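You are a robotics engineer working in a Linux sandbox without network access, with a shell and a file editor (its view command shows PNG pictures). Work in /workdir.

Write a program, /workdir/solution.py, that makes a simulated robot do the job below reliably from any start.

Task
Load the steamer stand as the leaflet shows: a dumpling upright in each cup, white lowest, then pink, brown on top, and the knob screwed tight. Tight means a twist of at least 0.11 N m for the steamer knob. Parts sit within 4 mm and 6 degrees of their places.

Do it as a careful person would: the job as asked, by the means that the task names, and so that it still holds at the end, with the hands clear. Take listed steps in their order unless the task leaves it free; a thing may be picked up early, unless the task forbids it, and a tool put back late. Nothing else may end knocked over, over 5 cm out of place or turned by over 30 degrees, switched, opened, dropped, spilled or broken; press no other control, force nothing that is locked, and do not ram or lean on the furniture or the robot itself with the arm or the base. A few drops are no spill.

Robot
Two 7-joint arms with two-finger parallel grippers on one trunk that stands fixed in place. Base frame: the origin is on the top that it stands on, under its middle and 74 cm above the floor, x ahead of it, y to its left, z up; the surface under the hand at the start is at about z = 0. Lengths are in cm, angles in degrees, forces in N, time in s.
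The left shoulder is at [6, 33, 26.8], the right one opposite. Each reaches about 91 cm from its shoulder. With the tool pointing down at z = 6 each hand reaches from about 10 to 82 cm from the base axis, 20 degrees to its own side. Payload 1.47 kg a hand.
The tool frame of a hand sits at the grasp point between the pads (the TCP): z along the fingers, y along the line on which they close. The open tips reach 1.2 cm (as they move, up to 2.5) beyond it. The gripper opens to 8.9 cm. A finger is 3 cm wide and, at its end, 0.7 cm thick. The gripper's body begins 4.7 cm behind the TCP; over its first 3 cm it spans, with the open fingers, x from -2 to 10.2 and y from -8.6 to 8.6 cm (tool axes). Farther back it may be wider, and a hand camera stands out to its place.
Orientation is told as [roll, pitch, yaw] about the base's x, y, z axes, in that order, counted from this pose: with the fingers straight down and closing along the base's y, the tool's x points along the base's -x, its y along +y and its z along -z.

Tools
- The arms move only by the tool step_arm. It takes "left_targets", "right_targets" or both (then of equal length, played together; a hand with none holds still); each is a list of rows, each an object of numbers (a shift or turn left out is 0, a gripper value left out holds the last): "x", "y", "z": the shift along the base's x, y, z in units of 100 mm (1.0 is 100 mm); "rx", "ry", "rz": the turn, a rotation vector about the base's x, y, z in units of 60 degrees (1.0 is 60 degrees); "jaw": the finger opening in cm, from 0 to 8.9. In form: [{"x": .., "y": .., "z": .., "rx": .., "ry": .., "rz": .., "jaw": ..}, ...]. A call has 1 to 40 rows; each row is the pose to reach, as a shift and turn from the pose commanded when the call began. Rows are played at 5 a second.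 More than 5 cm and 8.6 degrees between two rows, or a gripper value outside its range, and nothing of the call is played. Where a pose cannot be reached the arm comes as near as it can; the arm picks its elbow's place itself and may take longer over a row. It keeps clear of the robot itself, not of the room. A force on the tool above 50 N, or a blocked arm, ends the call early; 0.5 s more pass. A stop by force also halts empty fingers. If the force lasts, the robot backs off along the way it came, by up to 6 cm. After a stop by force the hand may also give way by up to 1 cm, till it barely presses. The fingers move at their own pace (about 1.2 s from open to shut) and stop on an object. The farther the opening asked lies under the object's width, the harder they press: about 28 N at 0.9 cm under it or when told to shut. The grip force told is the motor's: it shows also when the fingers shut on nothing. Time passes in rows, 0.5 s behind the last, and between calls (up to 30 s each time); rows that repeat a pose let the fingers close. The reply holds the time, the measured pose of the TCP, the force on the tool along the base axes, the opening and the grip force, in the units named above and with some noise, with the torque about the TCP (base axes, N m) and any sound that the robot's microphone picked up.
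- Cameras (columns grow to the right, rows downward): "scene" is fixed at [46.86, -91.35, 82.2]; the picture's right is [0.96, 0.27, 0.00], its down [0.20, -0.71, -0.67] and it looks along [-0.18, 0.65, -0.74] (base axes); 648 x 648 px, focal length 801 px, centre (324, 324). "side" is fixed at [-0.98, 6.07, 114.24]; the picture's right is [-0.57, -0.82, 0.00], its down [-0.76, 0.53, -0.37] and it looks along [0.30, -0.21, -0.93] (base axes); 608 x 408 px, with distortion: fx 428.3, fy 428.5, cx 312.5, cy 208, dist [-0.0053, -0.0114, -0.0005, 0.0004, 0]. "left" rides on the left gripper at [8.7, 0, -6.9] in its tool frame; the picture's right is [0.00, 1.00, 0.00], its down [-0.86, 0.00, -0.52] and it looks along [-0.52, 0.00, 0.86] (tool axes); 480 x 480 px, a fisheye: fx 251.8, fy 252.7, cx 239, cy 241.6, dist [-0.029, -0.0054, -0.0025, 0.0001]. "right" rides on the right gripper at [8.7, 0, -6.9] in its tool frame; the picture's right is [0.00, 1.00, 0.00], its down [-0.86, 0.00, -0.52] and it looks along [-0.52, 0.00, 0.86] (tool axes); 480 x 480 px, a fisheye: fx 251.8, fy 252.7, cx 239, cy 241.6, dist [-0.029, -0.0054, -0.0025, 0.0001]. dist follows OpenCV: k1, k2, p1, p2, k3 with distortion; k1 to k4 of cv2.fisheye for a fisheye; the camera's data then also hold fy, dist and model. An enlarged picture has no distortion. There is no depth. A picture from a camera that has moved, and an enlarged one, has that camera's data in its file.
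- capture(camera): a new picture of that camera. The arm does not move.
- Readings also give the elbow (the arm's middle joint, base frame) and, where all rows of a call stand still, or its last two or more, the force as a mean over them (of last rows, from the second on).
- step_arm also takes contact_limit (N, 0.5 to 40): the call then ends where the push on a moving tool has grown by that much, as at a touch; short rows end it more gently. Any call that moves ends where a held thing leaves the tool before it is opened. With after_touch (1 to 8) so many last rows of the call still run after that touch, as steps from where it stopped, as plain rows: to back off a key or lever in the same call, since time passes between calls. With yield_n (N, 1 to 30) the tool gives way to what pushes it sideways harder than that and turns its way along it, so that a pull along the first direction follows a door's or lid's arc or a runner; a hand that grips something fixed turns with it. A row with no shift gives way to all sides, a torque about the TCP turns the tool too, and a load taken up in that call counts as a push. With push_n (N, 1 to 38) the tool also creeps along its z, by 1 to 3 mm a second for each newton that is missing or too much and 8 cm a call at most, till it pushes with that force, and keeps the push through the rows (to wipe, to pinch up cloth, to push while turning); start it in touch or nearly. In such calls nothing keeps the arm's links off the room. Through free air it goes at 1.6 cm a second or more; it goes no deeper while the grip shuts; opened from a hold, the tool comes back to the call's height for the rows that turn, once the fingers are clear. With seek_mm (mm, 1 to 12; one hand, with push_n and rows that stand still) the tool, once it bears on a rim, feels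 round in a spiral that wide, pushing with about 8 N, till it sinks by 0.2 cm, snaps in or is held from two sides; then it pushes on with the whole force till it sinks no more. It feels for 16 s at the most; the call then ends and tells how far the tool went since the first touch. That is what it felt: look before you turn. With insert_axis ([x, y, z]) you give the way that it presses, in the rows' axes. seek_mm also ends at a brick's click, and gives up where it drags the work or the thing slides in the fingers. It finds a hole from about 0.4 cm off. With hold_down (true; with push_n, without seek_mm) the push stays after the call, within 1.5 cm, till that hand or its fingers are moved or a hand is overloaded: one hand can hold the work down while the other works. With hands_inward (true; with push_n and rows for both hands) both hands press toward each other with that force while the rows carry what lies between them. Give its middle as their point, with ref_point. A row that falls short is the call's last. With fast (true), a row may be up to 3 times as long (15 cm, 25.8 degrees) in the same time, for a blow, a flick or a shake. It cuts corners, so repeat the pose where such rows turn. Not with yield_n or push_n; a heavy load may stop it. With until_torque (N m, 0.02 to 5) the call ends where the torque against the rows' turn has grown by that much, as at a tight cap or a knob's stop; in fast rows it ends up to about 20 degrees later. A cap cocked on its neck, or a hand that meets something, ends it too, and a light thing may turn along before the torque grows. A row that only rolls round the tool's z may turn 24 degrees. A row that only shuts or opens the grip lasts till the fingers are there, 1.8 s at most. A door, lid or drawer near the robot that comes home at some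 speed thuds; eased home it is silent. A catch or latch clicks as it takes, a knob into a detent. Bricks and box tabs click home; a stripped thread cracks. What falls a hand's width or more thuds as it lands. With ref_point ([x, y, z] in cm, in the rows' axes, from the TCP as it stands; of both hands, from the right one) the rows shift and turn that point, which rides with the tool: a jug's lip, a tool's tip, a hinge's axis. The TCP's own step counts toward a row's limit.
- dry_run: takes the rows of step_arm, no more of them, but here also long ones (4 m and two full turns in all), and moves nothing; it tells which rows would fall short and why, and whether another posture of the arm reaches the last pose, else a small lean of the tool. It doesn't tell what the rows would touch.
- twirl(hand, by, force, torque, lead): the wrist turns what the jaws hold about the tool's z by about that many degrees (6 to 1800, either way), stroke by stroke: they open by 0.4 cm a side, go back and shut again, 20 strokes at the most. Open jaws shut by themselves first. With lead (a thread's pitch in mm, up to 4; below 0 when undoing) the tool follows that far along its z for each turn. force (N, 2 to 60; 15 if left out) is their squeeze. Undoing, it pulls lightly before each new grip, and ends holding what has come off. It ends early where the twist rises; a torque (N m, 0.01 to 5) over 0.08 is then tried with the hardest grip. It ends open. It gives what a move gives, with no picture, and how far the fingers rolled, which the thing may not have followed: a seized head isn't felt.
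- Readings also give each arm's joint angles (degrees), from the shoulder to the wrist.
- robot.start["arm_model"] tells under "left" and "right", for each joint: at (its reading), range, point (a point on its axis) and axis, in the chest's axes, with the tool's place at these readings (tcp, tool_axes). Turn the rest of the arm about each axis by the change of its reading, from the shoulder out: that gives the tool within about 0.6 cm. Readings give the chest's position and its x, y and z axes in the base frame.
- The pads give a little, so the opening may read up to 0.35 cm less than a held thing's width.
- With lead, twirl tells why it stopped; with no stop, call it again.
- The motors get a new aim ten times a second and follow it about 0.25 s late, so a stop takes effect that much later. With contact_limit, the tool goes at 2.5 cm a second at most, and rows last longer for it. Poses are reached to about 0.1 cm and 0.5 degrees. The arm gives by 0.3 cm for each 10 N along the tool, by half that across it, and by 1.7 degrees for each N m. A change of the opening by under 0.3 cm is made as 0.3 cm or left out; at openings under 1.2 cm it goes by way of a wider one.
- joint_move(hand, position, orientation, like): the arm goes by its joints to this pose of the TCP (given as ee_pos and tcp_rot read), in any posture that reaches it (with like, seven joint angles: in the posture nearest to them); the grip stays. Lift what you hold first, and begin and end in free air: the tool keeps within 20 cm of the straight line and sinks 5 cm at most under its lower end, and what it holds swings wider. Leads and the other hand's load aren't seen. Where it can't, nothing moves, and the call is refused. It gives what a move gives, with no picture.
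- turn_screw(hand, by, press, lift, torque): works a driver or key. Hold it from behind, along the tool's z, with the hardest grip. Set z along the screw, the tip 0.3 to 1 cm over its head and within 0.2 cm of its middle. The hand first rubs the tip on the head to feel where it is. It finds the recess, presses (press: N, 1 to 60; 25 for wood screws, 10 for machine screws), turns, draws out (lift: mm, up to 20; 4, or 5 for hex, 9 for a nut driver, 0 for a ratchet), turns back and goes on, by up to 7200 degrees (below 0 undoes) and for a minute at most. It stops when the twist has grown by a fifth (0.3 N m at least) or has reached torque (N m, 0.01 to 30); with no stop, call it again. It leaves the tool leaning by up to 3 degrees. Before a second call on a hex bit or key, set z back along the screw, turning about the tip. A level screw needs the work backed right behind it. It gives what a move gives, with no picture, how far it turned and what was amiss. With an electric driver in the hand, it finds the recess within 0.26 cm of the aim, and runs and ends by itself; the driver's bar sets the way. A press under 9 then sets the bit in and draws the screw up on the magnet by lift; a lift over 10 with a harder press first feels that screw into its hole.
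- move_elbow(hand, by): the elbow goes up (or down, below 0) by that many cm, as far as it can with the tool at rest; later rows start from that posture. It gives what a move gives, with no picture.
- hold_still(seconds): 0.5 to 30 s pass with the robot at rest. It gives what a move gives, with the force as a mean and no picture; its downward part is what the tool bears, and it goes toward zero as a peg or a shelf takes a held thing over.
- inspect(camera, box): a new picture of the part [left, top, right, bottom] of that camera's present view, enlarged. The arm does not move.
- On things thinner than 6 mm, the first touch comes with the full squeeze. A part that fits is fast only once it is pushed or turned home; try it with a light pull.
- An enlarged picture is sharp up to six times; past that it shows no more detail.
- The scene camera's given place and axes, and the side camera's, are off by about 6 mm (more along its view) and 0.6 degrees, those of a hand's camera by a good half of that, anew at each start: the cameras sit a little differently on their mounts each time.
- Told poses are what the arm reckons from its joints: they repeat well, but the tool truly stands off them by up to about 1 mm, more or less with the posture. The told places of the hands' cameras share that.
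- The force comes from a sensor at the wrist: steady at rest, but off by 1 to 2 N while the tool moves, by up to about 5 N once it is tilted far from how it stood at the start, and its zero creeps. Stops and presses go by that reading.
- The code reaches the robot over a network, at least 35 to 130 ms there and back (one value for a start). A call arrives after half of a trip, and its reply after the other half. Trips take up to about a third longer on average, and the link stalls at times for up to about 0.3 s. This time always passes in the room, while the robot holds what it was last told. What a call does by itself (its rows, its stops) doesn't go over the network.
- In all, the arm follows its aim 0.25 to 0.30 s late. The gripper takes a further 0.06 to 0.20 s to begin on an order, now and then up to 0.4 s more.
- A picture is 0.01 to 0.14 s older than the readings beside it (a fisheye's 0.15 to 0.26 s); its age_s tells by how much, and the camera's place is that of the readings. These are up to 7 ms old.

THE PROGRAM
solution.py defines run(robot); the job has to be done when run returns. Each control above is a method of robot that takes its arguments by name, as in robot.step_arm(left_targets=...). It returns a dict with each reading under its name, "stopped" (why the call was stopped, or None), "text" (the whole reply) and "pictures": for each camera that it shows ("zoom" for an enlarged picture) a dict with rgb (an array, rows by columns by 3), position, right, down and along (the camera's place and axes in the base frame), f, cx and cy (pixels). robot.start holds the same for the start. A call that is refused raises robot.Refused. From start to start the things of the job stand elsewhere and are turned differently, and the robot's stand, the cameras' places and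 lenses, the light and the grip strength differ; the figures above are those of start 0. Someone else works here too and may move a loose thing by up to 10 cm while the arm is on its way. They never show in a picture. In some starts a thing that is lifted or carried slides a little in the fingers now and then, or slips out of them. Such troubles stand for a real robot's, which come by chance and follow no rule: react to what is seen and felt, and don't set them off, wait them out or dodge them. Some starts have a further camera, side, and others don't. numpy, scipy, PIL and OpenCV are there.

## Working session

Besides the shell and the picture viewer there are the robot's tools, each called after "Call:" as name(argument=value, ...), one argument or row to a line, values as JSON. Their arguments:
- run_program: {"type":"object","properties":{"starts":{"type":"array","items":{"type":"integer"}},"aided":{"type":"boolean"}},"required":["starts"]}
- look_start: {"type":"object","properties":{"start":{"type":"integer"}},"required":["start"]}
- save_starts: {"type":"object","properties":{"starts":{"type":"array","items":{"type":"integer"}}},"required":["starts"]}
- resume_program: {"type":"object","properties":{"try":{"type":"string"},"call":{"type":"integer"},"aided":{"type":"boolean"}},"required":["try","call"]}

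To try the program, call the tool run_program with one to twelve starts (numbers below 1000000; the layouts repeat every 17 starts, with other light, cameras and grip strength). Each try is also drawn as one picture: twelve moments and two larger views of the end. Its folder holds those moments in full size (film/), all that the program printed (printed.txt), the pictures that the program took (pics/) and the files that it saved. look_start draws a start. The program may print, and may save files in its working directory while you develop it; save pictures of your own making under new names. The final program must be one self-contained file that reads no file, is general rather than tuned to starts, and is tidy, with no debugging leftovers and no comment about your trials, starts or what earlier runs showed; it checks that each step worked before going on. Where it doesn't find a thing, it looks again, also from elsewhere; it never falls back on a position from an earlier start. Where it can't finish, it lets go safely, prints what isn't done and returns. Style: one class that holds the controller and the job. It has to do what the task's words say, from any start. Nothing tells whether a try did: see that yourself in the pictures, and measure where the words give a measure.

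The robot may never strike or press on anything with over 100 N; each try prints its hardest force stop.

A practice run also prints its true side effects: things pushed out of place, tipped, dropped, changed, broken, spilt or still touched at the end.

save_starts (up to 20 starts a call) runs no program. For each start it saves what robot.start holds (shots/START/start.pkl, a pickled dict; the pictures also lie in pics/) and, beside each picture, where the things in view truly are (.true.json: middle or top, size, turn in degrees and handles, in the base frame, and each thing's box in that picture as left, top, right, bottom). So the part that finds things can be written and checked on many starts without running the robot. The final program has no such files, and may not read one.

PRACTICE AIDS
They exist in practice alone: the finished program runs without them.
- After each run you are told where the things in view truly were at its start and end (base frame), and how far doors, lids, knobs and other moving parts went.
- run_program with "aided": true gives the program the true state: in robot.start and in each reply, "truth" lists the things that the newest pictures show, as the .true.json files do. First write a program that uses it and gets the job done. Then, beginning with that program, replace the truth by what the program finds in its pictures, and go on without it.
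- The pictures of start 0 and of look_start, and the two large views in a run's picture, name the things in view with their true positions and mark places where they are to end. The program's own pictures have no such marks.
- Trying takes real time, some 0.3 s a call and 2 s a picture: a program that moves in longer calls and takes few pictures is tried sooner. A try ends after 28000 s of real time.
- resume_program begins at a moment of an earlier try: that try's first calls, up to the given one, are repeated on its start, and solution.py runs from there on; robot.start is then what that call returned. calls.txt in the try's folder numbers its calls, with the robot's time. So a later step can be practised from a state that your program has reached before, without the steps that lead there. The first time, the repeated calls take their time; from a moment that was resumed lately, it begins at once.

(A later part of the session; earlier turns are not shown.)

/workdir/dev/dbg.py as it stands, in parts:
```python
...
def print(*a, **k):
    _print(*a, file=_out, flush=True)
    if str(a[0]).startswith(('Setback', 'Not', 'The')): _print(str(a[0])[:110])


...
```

Call:
run_program(
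  starts=[2,8,12,6,1,4,19],
  aided=true,
)

```text
start 2: the program ran to its end; ended at 931 s after 735 calls; force stops 0; side effects: none; picture: runs/029_start2/film.png
truly, at the start (base frame, cm): steamer stand middle [19.5, -10.3, 8.1], turned -56.0 degrees; steamer plate middle [20.3, 11.7, 2.3], turned 172.0 degrees; white dumpling middle [47.3, -15.8, 1.6], turned -60.0 degrees; white dumpling middle [27.6, -37.1, 2.0], turned 50.0 degrees; white dumpling middle [38.1, -26.5, 1.6], turned -162.0 degrees; white dumpling middle [43.5, -48.1, 2.0], turned 128.0 degrees; steamer plate middle [46.2, 16.7, 2.3], turned -81.0 degrees; pink dumpling middle [46.0, -25.5, 1.6], turned -49.0 degrees; pink dumpling middle [33.1, -50.4, 2.0], turned 63.0 degrees; pink dumpling middle [15.5, -24.6, 1.6], turned -152.0 degrees; pink dumpling middle [34.9, -34.1, 2.0], turned 103.0 degrees; steamer plate middle [41.6, -1.7, 2.3], turned -17.0 degrees; brown dumpling middle [28.5, -24.1, 1.6], turned -161.0 degrees; brown dumpling middle [56.7, -56.2, 1.6], turned 116.0 degrees; brown dumpling middle [15.9, -50.4, 1.6], turned -128.0 degrees; brown dumpling middle [40.3, -55.0, 1.6], turned 25.0 degrees
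truly, at the end (base frame, cm): steamer stand middle [19.5, -10.3, 8.1], turned -56.0 degrees; steamer plate middle [20.3, 11.7, 2.3], turned 172.0 degrees; white dumpling middle [47.7, -15.6, 1.6], turned -50.0 degrees; white dumpling middle [27.6, -37.1, 2.0], turned 50.0 degrees; white dumpling middle [38.0, -28.0, 1.6], turned -166.0 degrees; white dumpling middle [43.5, -48.1, 2.0], turned 128.0 degrees; steamer plate middle [46.2, 16.7, 2.3], turned -81.0 degrees; pink dumpling middle [40.8, -23.1, 1.6], turned -40.0 degrees; pink dumpling middle [33.1, -50.4, 2.0], turned 63.0 degrees; pink dumpling middle [15.6, -25.1, 1.6], turned -166.0 degrees; pink dumpling middle [34.9, -34.1, 2.0], turned 103.0 degrees; steamer plate middle [41.6, -1.7, 2.3], turned -17.0 degrees; brown dumpling middle [28.0, -24.5, 1.6], turned -154.0 degrees; brown dumpling middle [56.7, -56.2, 1.6], turned 116.0 degrees; brown dumpling middle [15.6, -50.6, 1.6], turned -128.0 degrees; brown dumpling middle [40.3, -55.0, 1.6], turned 25.0 degrees

start 8: the program ran to its end; ended at 947 s after 739 calls; force stops 0; side effects: ds white1 broken; ds white3 broken; ds pink2 broken; picture: runs/029_start8/film.png
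truly, at the start (base frame, cm): steamer stand middle [29.1, -31.2, 8.1], turned -89.0 degrees; steamer plate middle [15.4, -12.7, 2.3], turned 179.0 degrees; white dumpling middle [27.6, -43.8, 1.6], turned -121.0 degrees; white dumpling middle [42.3, -37.3, 1.6], turned -171.0 degrees; white dumpling middle [48.1, -61.5, 2.0], turned 103.0 degrees; white dumpling middle [9.8, -60.6, 1.6], turned 60.0 degrees; steamer plate middle [48.8, -3.2, 2.3], turned -77.0 degrees; pink dumpling middle [48.6, -55.3, 2.0], turned 98.0 degrees; pink dumpling middle [27.4, -76.7, 1.6], turned 108.0 degrees; pink dumpling middle [19.1, -46.1, 1.6], turned 6.0 degrees; pink dumpling middle [7.7, -50.3, 1.6], turned -73.0 degrees; steamer plate middle [45.5, -22.2, 2.3], turned -50.0 degrees; brown dumpling middle [28.7, -62.4, 2.0], turned 165.0 degrees; brown dumpling middle [56.0, -62.0, 1.6], turned 57.0 degrees; brown dumpling middle [34.6, -59.0, 2.0], turned -22.0 degrees; brown dumpling middle [48.6, -37.5, 1.6], turned -111.0 degrees
truly, at the end (base frame, cm): steamer stand middle [29.1, -31.2, 8.1], turned -89.0 degrees; steamer plate middle [15.4, -12.7, 2.3], turned 179.0 degrees; white dumpling middle [27.6, -43.7, 1.6], turned -132.0 degrees; white dumpling middle [42.1, -37.5, 1.6], turned -164.0 degrees; white dumpling middle [48.1, -61.5, 2.0], turned 103.0 degrees; white dumpling middle [9.6, -59.6, 1.6], turned 45.0 degrees; steamer plate middle [48.8, -3.2, 2.3], turned -77.0 degrees; pink dumpling middle [48.6, -55.3, 2.0], turned 98.0 degrees; pink dumpling middle [27.4, -76.7, 1.6], turned 108.0 degrees; pink dumpling middle [19.2, -45.9, 1.6], turned 12.0 degrees; pink dumpling middle [7.8, -50.0, 1.6], turned -80.0 degrees; steamer plate middle [45.5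, -22.2, 2.3], turned -50.0 degrees; brown dumpling middle [28.7, -62.4, 2.0], turned 165.0 degrees; brown dumpling middle [55.4, -61.8, 1.6], turned 44.0 degrees; brown dumpling middle [34.6, -59.0, 2.0], turned -22.0 degrees; brown dumpling middle [48.6, -37.5, 1.6], turned -111.0 degrees

start 12: the program ran to its end; ended at 984 s after 742 calls; force stops 0; side effects: ds white3 broken; ds pink0 broken; ds brown0 broken; picture: runs/029_start12/film.png
truly, at the start (base frame, cm): steamer stand middle [19.0, -27.1, 8.1], turned -93.0 degrees; steamer plate middle [21.1, -6.8, 2.3], turned -119.0 degrees; white dumpling middle [24.3, -56.4, 2.0], turned 155.0 degrees; white dumpling middle [3.5, -56.0, 1.6], turned -110.0 degrees; white dumpling middle [31.3, -75.5, 1.6], turned -95.0 degrees; white dumpling middle [22.7, -38.0, 1.6], turned -25.0 degrees; steamer plate middle [44.4, -3.2, 2.3], turned -97.0 degrees; pink dumpling middle [56.8, -62.0, 1.6], turned -172.0 degrees; pink dumpling middle [44.2, -45.0, 1.6], turned -60.0 degrees; pink dumpling middle [19.9, -48.2, 1.6], turned 5.0 degrees; pink dumpling middle [27.1, -69.7, 2.0], turned -41.0 degrees; steamer plate middle [45.5, -22.2, 2.3], turned -50.0 degrees; brown dumpling middle [29.9, -44.3, 1.6], turned 42.0 degrees; brown dumpling middle [40.5, -68.5, 2.0], turned -27.0 degrees; brown dumpling middle [33.5, -62.0, 2.0], turned -102.0 degrees; brown dumpling middle [40.3, -62.2, 2.0], turned 60.0 degrees
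truly, at the end (base frame, cm): steamer stand middle [19.0, -27.1, 8.1], turned -93.0 degrees; steamer plate middle [21.1, -6.8, 2.3], turned -119.0 degrees; white dumpling middle [24.3, -56.4, 2.0], turned 155.0 degrees; white dumpling middle [3.4, -55.9, 1.6], turned -115.0 degrees; white dumpling middle [31.3, -75.5, 1.6], turned -95.0 degrees; white dumpling middle [22.5, -38.2, 1.6], turned -20.0 degrees; steamer plate middle [44.4, -3.2, 2.3], turned -97.0 degrees; pink dumpling middle [56.0, -61.9, 1.6], turned -178.0 degrees; pink dumpling middle [43.6, -44.9, 1.6], turned -66.0 degrees; pink dumpling middle [19.9, -48.6, 1.6], turned 22.0 degrees; pink dumpling middle [27.1, -69.7, 2.0], turned -41.0 degrees; steamer plate middle [45.5, -22.2, 2.3], turned -50.0 degrees; brown dumpling middle [29.0, -44.4, 1.6], turned 27.0 degrees; brown dumpling middle [40.5, -68.5, 2.0], turned -27.0 degrees; brown dumpling middle [33.5, -62.0, 2.0], turned -102.0 degrees; brown dumpling middle [40.3, -62.2, 2.0], turned 60.0 degrees

start 6: the program ran to its end; ended at 908 s after 742 calls; force stops 0; side effects: none; picture: runs/029_start6/film.png
truly, at the start (base frame, cm): steamer stand middle [21.1, -15.1, 8.1], turned -140.0 degrees; steamer plate middle [22.9, 15.3, 2.3], turned -76.0 degrees; white dumpling middle [12.1, -41.9, 1.6], turned 85.0 degrees; white dumpling middle [48.8, -30.0, 1.6], turned 132.0 degrees; white dumpling middle [37.0, -20.1, 1.6], turned 162.0 degrees; white dumpling middle [32.6, -38.7, 2.0], turned -119.0 degrees; steamer plate middle [50.3, 16.6, 2.3], turned -83.0 degrees; pink dumpling middle [38.9, -38.8, 2.0], turned -173.0 degrees; pink dumpling middle [25.0, -41.1, 2.0], turned -166.0 degrees; pink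 dumpling middle [40.5, -27.5, 1.6], turned -32.0 degrees; pink dumpling middle [55.5, -52.8, 1.6], turned 128.0 degrees; steamer plate middle [42.1, -4.4, 2.3], turned 6.0 degrees; brown dumpling middle [8.1, -16.6, 1.6], turned 77.0 degrees; brown dumpling middle [39.9, -56.2, 1.6], turned -173.0 degrees; brown dumpling middle [61.8, -46.2, 1.6], turned 85.0 degrees; brown dumpling middle [44.6, -50.9, 2.0], turned 163.0 degrees
truly, at the end (base frame, cm): steamer stand middle [21.1, -15.1, 8.1], turned -140.0 degrees; steamer plate middle [22.9, 15.3, 2.3], turned -76.0 degrees; white dumpling middle [12.1, -41.9, 1.6], turned 85.0 degrees; white dumpling middle [48.8, -30.0, 1.6], turned 132.0 degrees; white dumpling middle [36.6, -20.1, 1.6], turned 154.0 degrees; white dumpling middle [33.3, -38.7, 2.0], turned -124.0 degrees; steamer plate middle [50.3, 16.6, 2.3], turned -83.0 degrees; pink dumpling middle [38.2, -38.8, 2.0], turned 173.0 degrees; pink dumpling middle [25.0, -41.1, 2.0], turned -166.0 degrees; pink dumpling middle [40.5, -27.5, 1.6], turned -32.0 degrees; pink dumpling middle [55.6, -53.3, 1.6], turned 123.0 degrees; steamer plate middle [42.1, -4.4, 2.3], turned 6.0 degrees; brown dumpling middle [8.1, -16.7, 1.6], turned 70.0 degrees; brown dumpling middle [39.9, -56.2, 1.6], turned -173.0 degrees; brown dumpling middle [62.2, -46.2, 1.6], turned 96.0 degrees; brown dumpling middle [44.6, -50.9, 2.0], turned 163.0 degrees

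start 1: the program ran to its end; ended at 928 s after 741 calls; force stops 0; side effects: ds white0 broken; ds white2 broken; ds brown2 broken; picture: runs/029_start1/film.png
truly, at the start (base frame, cm): steamer stand middle [21.4, -33.4, 8.1], turned -54.0 degrees; steamer plate middle [12.9, -11.7, 2.3], turned 3.0 degrees; white dumpling middle [17.9, -46.3, 1.6], turned -122.0 degrees; white dumpling middle [7.7, -63.2, 1.6], turned 178.0 degrees; white dumpling middle [57.4, -63.2, 1.6], turned -162.0 degrees; white dumpling middle [28.9, -60.3, 2.0], turned -9.0 degrees; steamer plate middle [42.9, -2.3, 2.3], turned -88.0 degrees; pink dumpling middle [35.3, -60.6, 2.0], turned -102.0 degrees; pink dumpling middle [41.0, -55.5, 2.0], turned -163.0 degrees; pink dumpling middle [27.3, -75.5, 1.6], turned 75.0 degrees; pink dumpling middle [28.5, -65.9, 2.0], turned -58.0 degrees; steamer plate middle [41.8, -27.8, 2.3], turned -87.0 degrees; brown dumpling middle [63.8, -68.4, 1.6], turned 27.0 degrees; brown dumpling middle [38.8, -44.3, 1.6], turned 160.0 degrees; brown dumpling middle [11.8, -54.0, 1.6], turned -171.0 degrees; brown dumpling middle [41.1, -69.9, 2.0], turned -176.0 degrees
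truly, at the end (base frame, cm): steamer stand middle [21.4, -33.4, 8.1], turned -54.0 degrees; steamer plate middle [12.9, -11.7, 2.3], turned 3.0 degrees; white dumpling middle [17.9, -46.8, 1.6], turned -122.0 degrees; white dumpling middle [7.0, -62.8, 1.6], turned 162.0 degrees; white dumpling middle [57.7, -63.4, 1.6], turned -160.0 degrees; white dumpling middle [28.9, -60.3, 2.0], turned -9.0 degrees; steamer plate middle [42.9, -2.3, 2.3], turned -88.0 degrees; pink dumpling middle [35.3, -60.6, 2.0], turned -102.0 degrees; pink dumpling middle [41.0, -55.5, 2.0], turned -163.0 degrees; pink dumpling middle [27.3, -75.5, 1.6], turned 75.0 degrees; pink dumpling middle [28.5, -65.9, 2.0], turned -58.0 degrees; steamer plate middle [41.8, -27.8, 2.3], turned -87.0 degrees; brown dumpling middle [63.9, -69.1, 1.6], turned 26.0 degrees; brown dumpling middle [38.7, -44.5, 1.6], turned 160.0 degrees; brown dumpling middle [11.3, -53.6, 1.6], turned -178.0 degrees; brown dumpling middle [41.1, -69.9, 2.0], turned -176.0 degrees

start 4: the program ran to its end; ended at 947 s after 738 calls; force stops 0; side effects: none; picture: runs/029_start4/film.png
truly, at the start (base frame, cm): steamer stand middle [14.7, -15.1, 8.1], turned 65.0 degrees; steamer plate middle [16.9, 4.0, 2.3], turned -7.0 degrees; white dumpling middle [16.8, -37.4, 1.6], turned 137.0 degrees; white dumpling middle [8.0, -63.5, 1.6], turned 72.0 degrees; white dumpling middle [52.5, -58.1, 1.6], turned -82.0 degrees; white dumpling middle [32.6, -27.0, 1.6], turned 12.0 degrees; steamer plate middle [52.1, 8.3, 2.3], turned -89.0 degrees; pink dumpling middle [54.0, -65.5, 1.6], turned -81.0 degrees; pink dumpling middle [23.4, -27.8, 1.6], turned -59.0 degrees; pink dumpling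 middle [39.5, -31.4, 1.6], turned -73.0 degrees; pink dumpling middle [28.2, -20.0, 1.6], turned 9.0 degrees; steamer plate middle [43.7, -12.2, 2.3], turned -55.0 degrees; brown dumpling middle [58.6, -54.5, 1.6], turned 94.0 degrees; brown dumpling middle [41.4, -49.6, 2.0], turned -160.0 degrees; brown dumpling middle [30.9, -65.6, 1.6], turned 34.0 degrees; brown dumpling middle [39.5, -56.8, 2.0], turned 86.0 degrees
truly, at the end (base frame, cm): steamer stand middle [14.7, -15.1, 8.1], turned 65.0 degrees; steamer plate middle [16.9, 4.0, 2.3], turned -7.0 degrees; white dumpling middle [16.8, -37.4, 1.6], turned 137.0 degrees; white dumpling middle [8.4, -62.6, 1.6], turned 63.0 degrees; white dumpling middle [52.7, -58.1, 1.6], turned -87.0 degrees; white dumpling middle [32.4, -26.8, 1.6], turned 22.0 degrees; steamer plate middle [52.1, 8.3, 2.3], turned -89.0 degrees; pink dumpling middle [54.0, -65.5, 1.6], turned -81.0 degrees; pink dumpling middle [23.4, -27.4, 1.6], turned -71.0 degrees; pink dumpling middle [39.2, -31.2, 1.6], turned -72.0 degrees; pink dumpling middle [28.0, -19.5, 1.6], turned -6.0 degrees; steamer plate middle [43.7, -12.2, 2.3], turned -55.0 degrees; brown dumpling middle [58.6, -54.5, 1.6], turned 94.0 degrees; brown dumpling middle [41.3, -49.6, 2.0], turned -148.0 degrees; brown dumpling middle [30.9, -65.6, 1.6], turned 34.0 degrees; brown dumpling middle [39.7, -56.6, 2.0], turned 87.0 degrees

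start 19: the program ran to its end; ended at 942 s after 735 calls; force stops 0; side effects: none; picture: runs/029_start19/film.png
truly, at the start (base frame, cm): steamer stand middle [19.5, -10.3, 8.1], turned -56.0 degrees; steamer plate middle [20.3, 11.7, 2.3], turned 172.0 degrees; white dumpling middle [47.3, -15.8, 1.6], turned -60.0 degrees; white dumpling middle [27.6, -37.1, 2.0], turned 50.0 degrees; white dumpling middle [38.1, -26.5, 1.6], turned -162.0 degrees; white dumpling middle [43.5, -48.1, 2.0], turned 128.0 degrees; steamer plate middle [46.2, 16.7, 2.3], turned -81.0 degrees; pink dumpling middle [46.0, -25.5, 1.6], turned -49.0 degrees; pink dumpling middle [33.1, -50.4, 2.0], turned 63.0 degrees; pink dumpling middle [15.5, -24.6, 1.6], turned -152.0 degrees; pink dumpling middle [34.9, -34.1, 2.0], turned 103.0 degrees; steamer plate middle [41.6, -1.7, 2.3], turned -17.0 degrees; brown dumpling middle [28.5, -24.1, 1.6], turned -161.0 degrees; brown dumpling middle [56.7, -56.2, 1.6], turned 116.0 degrees; brown dumpling middle [15.9, -50.4, 1.6], turned -128.0 degrees; brown dumpling middle [40.3, -55.0, 1.6], turned 25.0 degrees
truly, at the end (base frame, cm): steamer stand middle [19.5, -10.3, 8.1], turned -56.0 degrees; steamer plate middle [20.3, 11.7, 2.3], turned 172.0 degrees; white dumpling middle [47.0, -16.1, 1.6], turned -48.0 degrees; white dumpling middle [27.6, -37.1, 2.0], turned 50.0 degrees; white dumpling middle [37.3, -26.5, 1.6], turned -170.0 degrees; white dumpling middle [43.5, -48.1, 2.0], turned 128.0 degrees; steamer plate middle [46.2, 16.7, 2.3], turned -81.0 degrees; pink dumpling middle [45.9, -25.6, 1.6], turned -58.0 degrees; pink dumpling middle [33.1, -50.4, 2.0], turned 63.0 degrees; pink dumpling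 middle [15.2, -24.6, 1.6], turned -165.0 degrees; pink dumpling middle [34.9, -34.1, 2.0], turned 103.0 degrees; steamer plate middle [41.6, -1.7, 2.3], turned -17.0 degrees; brown dumpling middle [28.1, -24.0, 1.6], turned -160.0 degrees; brown dumpling middle [56.7, -56.2, 1.6], turned 116.0 degrees; brown dumpling middle [15.7, -50.2, 1.6], turned -128.0 degrees; brown dumpling middle [40.3, -55.0, 1.6], turned 25.0 degrees
```

```bash
cd /workdir && cat > dev/a2.py <<'E'
exec(open('dev/a1.py').read().split("if __name__")[0])
def by(k,S=D): print(k,'  '.join('%s: %d/%d'%(v,sum(d['bad'] for d in S if d[k]==v),sum(d[k]==v for d in S)) for v in sorted({d[k] for d in S})))
for d in D: d['st']=d['f'][14:-8]; d['pa']=d['proc']+str(d['ask'])
by('st'); B=[d for d in D if np.mean([e['bad'] for e in D if e['st']==d['st']])>0.015]
for k in ('proc','ask','h','pa'): by(k,B)
for st in sorted({d['st'] for d in D}):
    S=[d for d in D if d['st']==st and not d['bad']]
    print(st,[(a,round(float(np.mean([d['g'] for d in S if d['ask']==a])),1),float(max(r[1] for d in S if d['ask']==a for r in d['R']))) for a in (2.7,2.9,3.15)],'Fz',[(p,round(float(np.mean([d['R'][1][3] for d in S if d['proc']==p])),1)) for p in 'ALC'])
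E
python dev/a2.py 029
```

```text
runs/029_start1/log.txt # counter ((np.float64(11.299999999999995), -300, 0), (200, np.float64(-80.19999999999989), 16.9))
runs/029_start12/log.txt # counter ((np.float64(11.299999999999995), -300, 0), (200, np.float64(-80.29999999999984), 16.9))
runs/029_start19/log.txt # counter ((np.float64(10.999999999999996), -300, 0), (200, np.float64(-60.29999999999955), 16.9))
runs/029_start2/log.txt # counter ((np.float64(11.299999999999995), -300, 0), (200, np.float64(-60.19999999999954), 16.9))
runs/029_start4/log.txt # counter ((np.float64(11.299999999999995), -300, 0), (200, np.float64(-70.19999999999975), 16.9))
runs/029_start6/log.txt # counter ((np.float64(11.299999999999995), -300, 0), (200, np.float64(-59.99999999999958), 16.9))
runs/029_start8/log.txt # counter ((np.float64(11.299999999999995), -300, 0), (200, np.float64(-80.19999999999983), 16.9))
1176 0.14285714285714285
st 1: 34/168  12: 26/168  19: 13/168  2: 20/168  4: 14/168  6: 7/168  8: 54/168
proc A: 31/233  C: 39/237  D: 32/247  L: 35/237  R: 31/222
ask 2.7: 38/393  2.9: 56/404  3.15: 74/379
h 0.55: 70/590  0.85: 98/586
pa A2.7: 11/76  A2.9: 9/97  A3.15: 11/60  C2.7: 6/93  C2.9: 16/76  C3.15: 17/68  D2.7: 8/76  D2.9: 10/79  D3.15: 14/92  L2.7: 8/80  L2.9: 9/68  L3.15: 18/89  R2.7: 5/68  R2.9: 12/84  R3.15: 14/70
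1 [(2.7, 5.2, 8.5), (2.9, 3.2, 5.3), (3.15, 1.3, 3.1)] Fz [('A', 0.6), ('L', -0.0), ('C', 2.9)]
12 [(2.7, 4.7, 7.9), (2.9, 2.5, 5.2), (3.15, 0.8, 4.0)] Fz [('A', 0.0), ('L', -0.7), ('C', 1.7)]
19 [(2.7, 5.5, 7.4), (2.9, 3.3, 4.4), (3.15, 1.6, 7.3)] Fz [('A', 0.3), ('L', -0.5), ('C', 3.1)]
2 [(2.7, 4.9, 7.1), (2.9, 2.9, 4.4), (3.15, 1.1, 2.6)] Fz [('A', 0.7), ('L', -0.0), ('C', 2.6)]
4 [(2.7, 6.3, 8.4), (2.9, 3.8, 5.3), (3.15, 1.9, 3.6)] Fz [('A', 0.9), ('L', 0.1), ('C', 3.7)]
6 [(2.7, 6.2, 8.5), (2.9, 4.1, 5.7), (3.15, 2.0, 3.3)] Fz [('A', 0.1), ('L', -0.7), ('C', 2.1)]
8 [(2.7, 5.3, 8.8), (2.9, 2.8, 5.6), (3.15, 0.8, 4.9)] Fz [('A', 0.3), ('L', -0.3), ('C', 1.9)]
```

```bash
cd /workdir && cat > dev/a2.py <<'E'
exec(open('dev/a1.py').read().split("if __name__")[0])
import itertools
for k,G in itertools.groupby(D,key=lambda d:(d['f'],d['i'])):
    G=list(G)
    def c(d):
        R=d['R']; hi=max(r[1] for r in R)>9; st=any(r[2] for r in R)
        return (d['proc'] if st else '^' if hi else '~') if d['bad'] else '.'
    print('%7s'%k[0][9:-8],k[1],G[0]['kind'][:2],''.join(map(c,G)))
print()
for d in D:
    if d['bad'] and ('start19' in d['f'] or 'start4' in d['f'] or 'start6' in d['f']): print(d['f'][14:-8],d['i'],d['proc'],d['h'],d['ask'],' '.join('%.2f/%.1f%s(%.0f)'%(w,g,'!'*s,f) for w,g,s,f in d['R']),d['z'],end=' | ')
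E
python dev/a2.py 029 | grep -v counter
```

```text
1176 0.14285714285714285
 start1 0 br .RRD....R.......RD....A.....
 start1 1 wh ..CC...L....C.....R.AD......
 start1 2 br C...D..........AAL.L..D.....
 start1 3 wh .....................C.R....
 start1 4 br .C..C..C...L....CL......A...
 start1 5 wh ....C.......A..........R..C.
start12 0 br ....LL....LC.L..A.L.........
start12 1 pi .D...D..D.....DC............
start12 2 wh A.......................A...
start12 3 pi .D...R......R.....C......C.L
start12 4 wh ...........................D
start12 5 pi .........R.....R.C.LA.......
start19 0 br .......R........A...D...D...
start19 1 pi .............C....R....D....
start19 2 wh ........................C...
start19 3 wh ......................L.....
start19 4 br ..........D........C.....C..
start19 5 pi ......D.....................
 start2 0 br .D..........................
 start2 1 pi .R..LC........D.D....A......
 start2 2 wh .R.......L..........LA......
 start2 3 wh .....L.R....C............LL.
 start2 4 br ............RR.....A........
 start2 5 pi ....C.......................
 start4 0 wh .....................A......
 start4 1 pi ..............L.............
 start4 2 pi .........R........C..C..L...
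 start4 3 pi .........R...C...L..C.......
 start4 4 br ...........................A
 start4 5 wh ............L..........D...L
 start6 0 wh ............................
 start6 1 br ............................
 start6 2 br .....A......C.......R...~...
 start6 3 pi ............................
 start6 4 wh ...........A....L...L.......
 start6 5 pi ............................
 start8 0 wh ....L....^.....A.R~...C.....
 start8 1 pi ..C.AD...RD....C...C....CR..
 start8 2 pi .A.....AC....C.A...C..D..A..
 start8 3 wh L...^RLLL..CRD..........A...
 start8 4 br .R.....D...D.C....A.CL.....D
 start8 5 wh A.L..D.LR..A.AR.D.D..A.DR...

19 0 R 0.85 3.15 3.24/1.7(0) 2.73/13.3!(1) 0.0 | 19 0 A 0.85 3.15 2.91/13.3(2) 3.45/0.5!(-0) 0.0 | 19 0 D 0.85 3.15 3.21/0.1(-0) 3.27/1.7!(-0) 0.0 | 19 0 D 0.55 3.15 3.03/6.8(-0) 3.21/0.4!(-0) 0.0 | 19 1 C 0.85 3.15 2.67/13.3(1) 3.24/0.6!(-0) 0.0 | 19 1 R 0.85 3.15 3.21/0.7!(-0) 3.21/1.8(0) 0.0 | 19 1 D 0.55 3.15 4.08/0.3(0) 3.21/2.1!(0) 0.0 | 19 2 C 0.85 3.15 3.15/1.9(2) 3.15/1.9!(2) 0.0 | 19 3 L 0.55 3.15 3.60/1.0!(-0) 3.15/0.4(-0) 0.0 | 19 4 D 0.85 3.15 3.21/3.7(-0) 4.08/0.2!(-0) 0.0 | 19 4 C 0.55 3.15 3.21/1.3!(1) 3.21/0.8(-0) 0.0 | 19 4 C 0.85 3.15 3.15/1.9!(1) 3.15/1.4(-0) 0.0 | 19 5 D 0.85 3.15 3.15/12.0(0) 3.24/3.0!(-0) 0.0 | 4 0 A 0.85 3.15 3.08/9.1(-0) 3.67/0.9!(0) 0.0 | 4 1 L 0.85 2.9 2.92/0.1!(0) 2.92/0.2(1) 0.0 | 4 2 R 0.55 3.15 3.84/0.0(0) 3.36/3.9!(1) 0.0 | 4 2 C 0.55 2.9 3.00/4.4(4) 3.12/6.7!(2) 0.0 | 4 2 C 0.85 3.15 3.17/1.1!(2) 3.19/1.7(1) 0.0 | 4 2 L 0.85 3.15 3.12/0.0!(0) 3.12/0.0(0) 0.0 | 4 3 R 0.85 3.15 3.12/10.5(2) 3.31/2.8!(0) 0.0 | 4 3 C 0.85 3.15 3.19/1.5!(2) 3.19/1.5(1) 0.0 | 4 3 L 0.85 3.15 4.08/0.5!(0) 3.17/0.0(0) 0.0 | 4 3 C 0.85 3.15 3.19/1.1!(2) 3.19/1.0(0) 0.0 | 4 4 A 0.55 3.15 3.19/1.5(1) 3.29/2.9!(0) 0.0 | 4 5 L 0.55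 3.15 3.89/1.4!(0) 3.17/0.6(0) 0.0 | 4 5 D 0.85 3.15 3.04/11.2(0) 4.00/0.7!(0) 0.0 | 4 5 L 0.85 3.15 3.12/0.0!(0) 3.12/0.1(0) 0.0 | 6 2 A 0.55 3.15 2.92/15.7(-0) 3.20/0.1!(-0) 0.0 | 6 2 C 0.85 3.15 3.20/0.1!(-0) 3.25/0.3(-0) 0.0 | 6 2 R 0.55 3.15 3.52/0.4!(-1) 3.20/0.9(-0) 0.0 | 6 2 R 0.55 3.15 4.12/0.0(-0) 3.16/0.3(0) 0.0 | 6 4 A 0.55 3.15 3.25/1.5(-1) 2.81/16.6!(-1) 0.0 | 6 4 L 0.55 3.15 4.00/1.0!(-1) 3.12/0.2(-0) 0.0 | 6 4 L 0.85 3.15 3.64/0.9!(-1) 3.12/0.1(-1) 0.0 | 
```

```bash
cd /workdir && cat > dev/a2.py <<'E'
exec(open('dev/a1.py').read().split("if __name__")[0])
for st in ('1','2','8','12'):
  S=[d for d in D if 'start%s/'%st in d['f']]
  print('\nstart',st,[(a,sum(d['bad'] for d in S if d['ask']==a),sum(d['ask']==a for d in S)) for a in (2.7,2.9,3.15)])
  for d in S:
    if d['bad'] and d['ask']==2.7: print(d['i'],d['proc'],d['h'],' '.join('%.2f/%.1f%s'%(w,g,'!'*s) for w,g,s,f in d['R']),end=' | ')
for st in ('8','4'):
  S=[d for d in D if 'start%s/'%st in d['f']]
  print('\nstart',st)
  for i in range(3): print(i,' '.join('X' if d['bad'] else '%.2f/%.1f'%(d['R'][1][0]-d['ask'],d['R'][1][1]) for d in S if d['i']==i))
E
python dev/a2.py 029 | grep -v counter; for n in 1 2 8 12 19 4 6; do echo $n $(awk '$4=="capture"||$4=="inspect"{if(p!=""){s+=$2-p;k++}} {p=$2} END{print s/k}' runs/029_start$n/calls.txt) $(tail -400 runs/029_start$n/calls.txt | awk '{if(p!="")print $2-p; p=$2}' | sort -n | awk '{a[NR]=$1}END{print a[20],a[100],a[200],a[300]}'); done
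```

```text
1176 0.14285714285714285

start 1 [(2.7, 9, 57), (2.9, 12, 53), (3.15, 13, 58)]
0 R 0.85 2.95/6.7! 2.83/3.7 | 0 A 0.55 2.76/0.4 3.00/9.5! | 1 A 0.85 2.76/6.3 3.00/5.8! | 1 D 0.85 2.71/8.8 2.92/5.9! | 2 L 0.55 2.71/0.1! 2.71/0.7 | 2 D 0.85 2.95/1.3! 2.76/2.7 | 4 L 0.85 2.68/1.0! 2.68/0.4 | 5 R 0.55 2.71/11.4 3.29/0.9! | 5 C 0.85 2.95/4.0! 2.76/2.6 | 
start 2 [(2.7, 0, 59), (2.9, 5, 55), (3.15, 15, 54)]

start 8 [(2.7, 20, 49), (2.9, 29, 67), (3.15, 5, 52)]
0 A 0.55 2.84/10.1 2.92/7.1 | 0 L 0.55 3.04/0.1 2.84/6.7 | 0 C 0.85 3.00/8.5! 2.81/5.3 | 1 A 0.55 2.64/18.6 3.16/0.9! | 1 C 0.85 3.12/1.3! 2.76/3.1 | 2 A 0.85 3.12/8.2! 2.88/5.7 | 2 C 0.85 3.08/2.5! 3.00/7.8! | 2 C 0.85 3.00/7.3! 2.84/4.0 | 2 A 0.55 2.60/19.0 3.28/1.2! | 3 D 0.85 2.84/9.6 2.88/7.5 | 3 L 0.55 2.81/2.4! 2.76/1.2 | 3 R 0.85 2.76/7.8 2.96/8.2! | 3 D 0.85 2.68/11.9 3.20/0.8! | 3 A 0.85 2.52/21.0 3.12/0.9! | 5 D 0.85 2.76/14.4 3.20/0.9! | 5 A 0.85 2.64/14.3 3.44/1.0! | 5 R 0.55 3.32/0.7! 3.64/0.0! | 5 D 0.85 2.84/2.8! 2.76/3.6 | 5 D 0.55 2.56/19.0 3.40/0.8! | 5 A 0.55 3.32/0.8! 2.76/3.0 | 
start 12 [(2.7, 9, 49), (2.9, 8, 67), (3.15, 9, 52)]
0 L 0.85 2.48/18.5 2.92/1.3! | 0 C 0.85 2.85/3.7! 3.15/0.9! | 0 L 0.85 3.35/0.8! 2.67/0.1 | 0 A 0.85 2.73/1.1 2.45/18.6! | 0 L 0.55 3.08/1.0! 2.73/0.6 | 1 D 0.85 2.75/7.3 3.08/6.5! | 2 A 0.85 2.60/16.5 2.95/0.5! | 3 R 0.85 2.67/12.0 3.05/1.2! | 3 L 0.85 2.65/0.0! 2.65/0.0 | 
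start 8
0 -0.03/4.9 0.26/8.2 0.18/5.1 0.26/8.8 X 0.14/3.8 0.22/7.4 0.14/4.2 0.05/1.9 X 0.22/7.0 0.22/6.5 0.22/6.8 0.22/6.8 0.01/2.1 X 0.18/6.3 X X 0.06/3.5 0.05/0.8 0.10/2.9 X 0.05/0.3 0.11/4.8 0.06/1.8 0.02/2.9 0.01/0.9
1 0.13/1.9 0.10/2.1 X 0.18/3.8 X X 0.06/4.2 -0.03/0.0 -0.03/0.0 X X -0.06/2.6 0.02/1.2 0.06/2.9 0.02/3.6 X -0.03/0.0 -0.03/0.1 0.02/4.1 X -0.03/0.0 -0.03/0.1 -0.03/0.0 -0.03/0.0 X X 0.01/0.2 0.01/0.0
2 0.18/4.7 X 0.05/1.7 0.10/2.8 0.10/3.5 0.14/3.0 0.10/2.9 X X -0.03/0.1 0.01/0.7 0.01/1.0 0.14/4.2 X 0.02/2.6 X 0.05/0.1 0.05/0.1 0.10/2.1 X 0.02/2.5 0.01/0.5 X 0.02/3.2 0.14/3.7 X 0.01/0.4 0.14/4.8

start 4
0 0.25/7.7 0.18/4.4 0.22/6.9 0.14/1.0 0.09/1.9 0.18/4.1 0.25/7.0 0.14/3.2 0.04/1.8 0.14/4.3 0.04/1.6 0.14/3.4 0.04/1.4 0.22/6.7 0.10/3.5 0.18/5.9 0.04/1.6 0.18/3.7 0.04/1.6 -0.03/2.2 0.04/1.9 X 0.22/6.0 0.04/2.1 0.14/2.8 0.18/5.9 0.04/1.4 0.02/2.1
1 0.30/6.9 0.09/2.7 0.18/5.3 0.09/2.7 0.18/4.0 0.14/1.8 0.22/3.3 0.14/1.6 0.18/4.2 0.22/6.2 0.18/4.1 0.18/6.4 0.10/4.1 0.18/5.9 X 0.22/6.4 0.14/3.7 0.14/2.8 0.18/6.4 0.22/5.8 0.04/1.4 0.18/5.7 0.22/5.7 0.22/5.6 0.22/5.0 0.14/3.8 0.18/6.4 0.10/3.3
2 0.30/7.4 0.09/2.3 0.22/4.8 0.30/6.7 0.22/7.6 0.14/2.4 0.09/2.1 0.18/5.2 0.25/8.0 X 0.18/5.0 0.18/4.6 0.22/3.8 0.14/4.7 0.25/5.9 0.25/7.3 0.02/3.6 0.22/6.8 X 0.04/1.5 0.14/3.7 X 0.22/5.8 0.22/6.4 X 0.10/3.7 -0.03/2.2 0.10/4.2
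1 0.075 1 1 1.2 1.4
2 0.08125 1 1 1.2 1.5
8 0.04375 1 1 1.2 1.5
12 0.11875 1 1.1 1.2 1.6
19 0.1 1 1 1.2 1.5
4 0.1 1 1 1.2 1.6
6 0.06875 0.9 1 1.1 1.2
```

```bash
cd /workdir && cat > dev/a2.py <<'E'
exec(open('dev/a1.py').read().split("if __name__")[0])
import itertools,collections
C=collections.defaultdict(lambda:[0,0])
for k,G in itertools.groupby(D,key=lambda d:(d['f'],d['i'])):
    G=list(G); st=k[0][14:-8]; out=[]
    for d in G:
        C[st,d['ask']][1]+=1; C[st,d['ask']][0]+=d['bad']
        if d['bad']:
            if d['ask']<3: print(st,k[1],'before:',*out[-5:],'first',d['proc'],d['h'],d['ask'],' '.join('%.2f/%.1f%s'%(w,g,'!'*s) for w,g,s,f in d['R']))
            break
        out.append('%.2f:%.2f/%.1f'%(d['ask'],d['R'][1][0]-d['ask'],d['R'][1][1]))
print({k:v for k,v in sorted(C.items())})
E
python dev/a2.py 029 | grep -v counter
```

```text
1176 0.14285714285714285
1 1 before: 3.15:0.04/1.3 3.15:0.02/1.3 first C 0.55 2.9 3.29/7.4! 3.00/4.0
1 3 before: 3.15:0.04/2.5 2.70:0.25/7.2 2.90:0.22/4.4 3.15:0.09/2.3 2.90:0.18/3.7 first C 0.55 2.9 3.19/7.8! 3.00/3.0
1 4 before: 3.15:-0.03/2.0 first C 0.55 2.9 3.08/4.0! 3.00/3.3
1 5 before: 3.15:0.02/1.2 2.90:0.14/3.4 2.90:0.14/3.1 2.70:0.18/6.6 first C 0.85 2.9 3.04/5.1! 3.00/3.2
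12 2 before: first A 0.55 2.9 2.95/8.7 3.08/5.5!
12 4 before: 3.15:0.05/0.9 2.70:0.10/4.4 2.90:0.10/2.0 3.15:0.05/1.3 3.15:0.00/1.0 first D 0.85 2.9 3.25/1.5! 2.92/2.8
2 0 before: 2.70:0.17/6.7 first D 0.85 2.9 3.01/9.2 3.08/5.2!
4 1 before: 2.70:0.22/6.2 2.90:0.18/4.1 2.70:0.18/6.4 2.90:0.10/4.1 2.70:0.18/5.9 first L 0.85 2.9 2.92/0.1! 2.92/0.2
8 1 before: 3.15:0.13/1.9 3.15:0.10/2.1 first C 0.85 2.9 3.32/1.5! 3.00/2.4
8 2 before: 2.90:0.18/4.7 first A 0.85 2.9 3.16/7.0! 2.88/14.1
8 3 before: first L 0.85 2.9 2.96/0.2! 2.88/0.0
8 4 before: 2.90:0.18/5.5 first R 0.55 2.9 2.92/19.0 3.80/0.1!
{('1', 2.7): [0, 8], ('1', 2.9): [4, 17], ('1', 3.15): [2, 10], ('12', 2.7): [0, 11], ('12', 2.9): [2, 22], ('12', 3.15): [4, 15], ('19', 2.7): [0, 32], ('19', 2.9): [0, 28], ('19', 3.15): [6, 28], ('2', 2.7): [0, 11], ('2', 2.9): [1, 9], ('2', 3.15): [5, 10], ('4', 2.7): [0, 29], ('4', 2.9): [1, 34], ('4', 3.15): [5, 35], ('6', 2.7): [0, 49], ('6', 2.9): [0, 44], ('6', 3.15): [2, 37], ('8', 2.7): [0, 2], ('8', 2.9): [4, 7], ('8', 3.15): [2, 5]}
```

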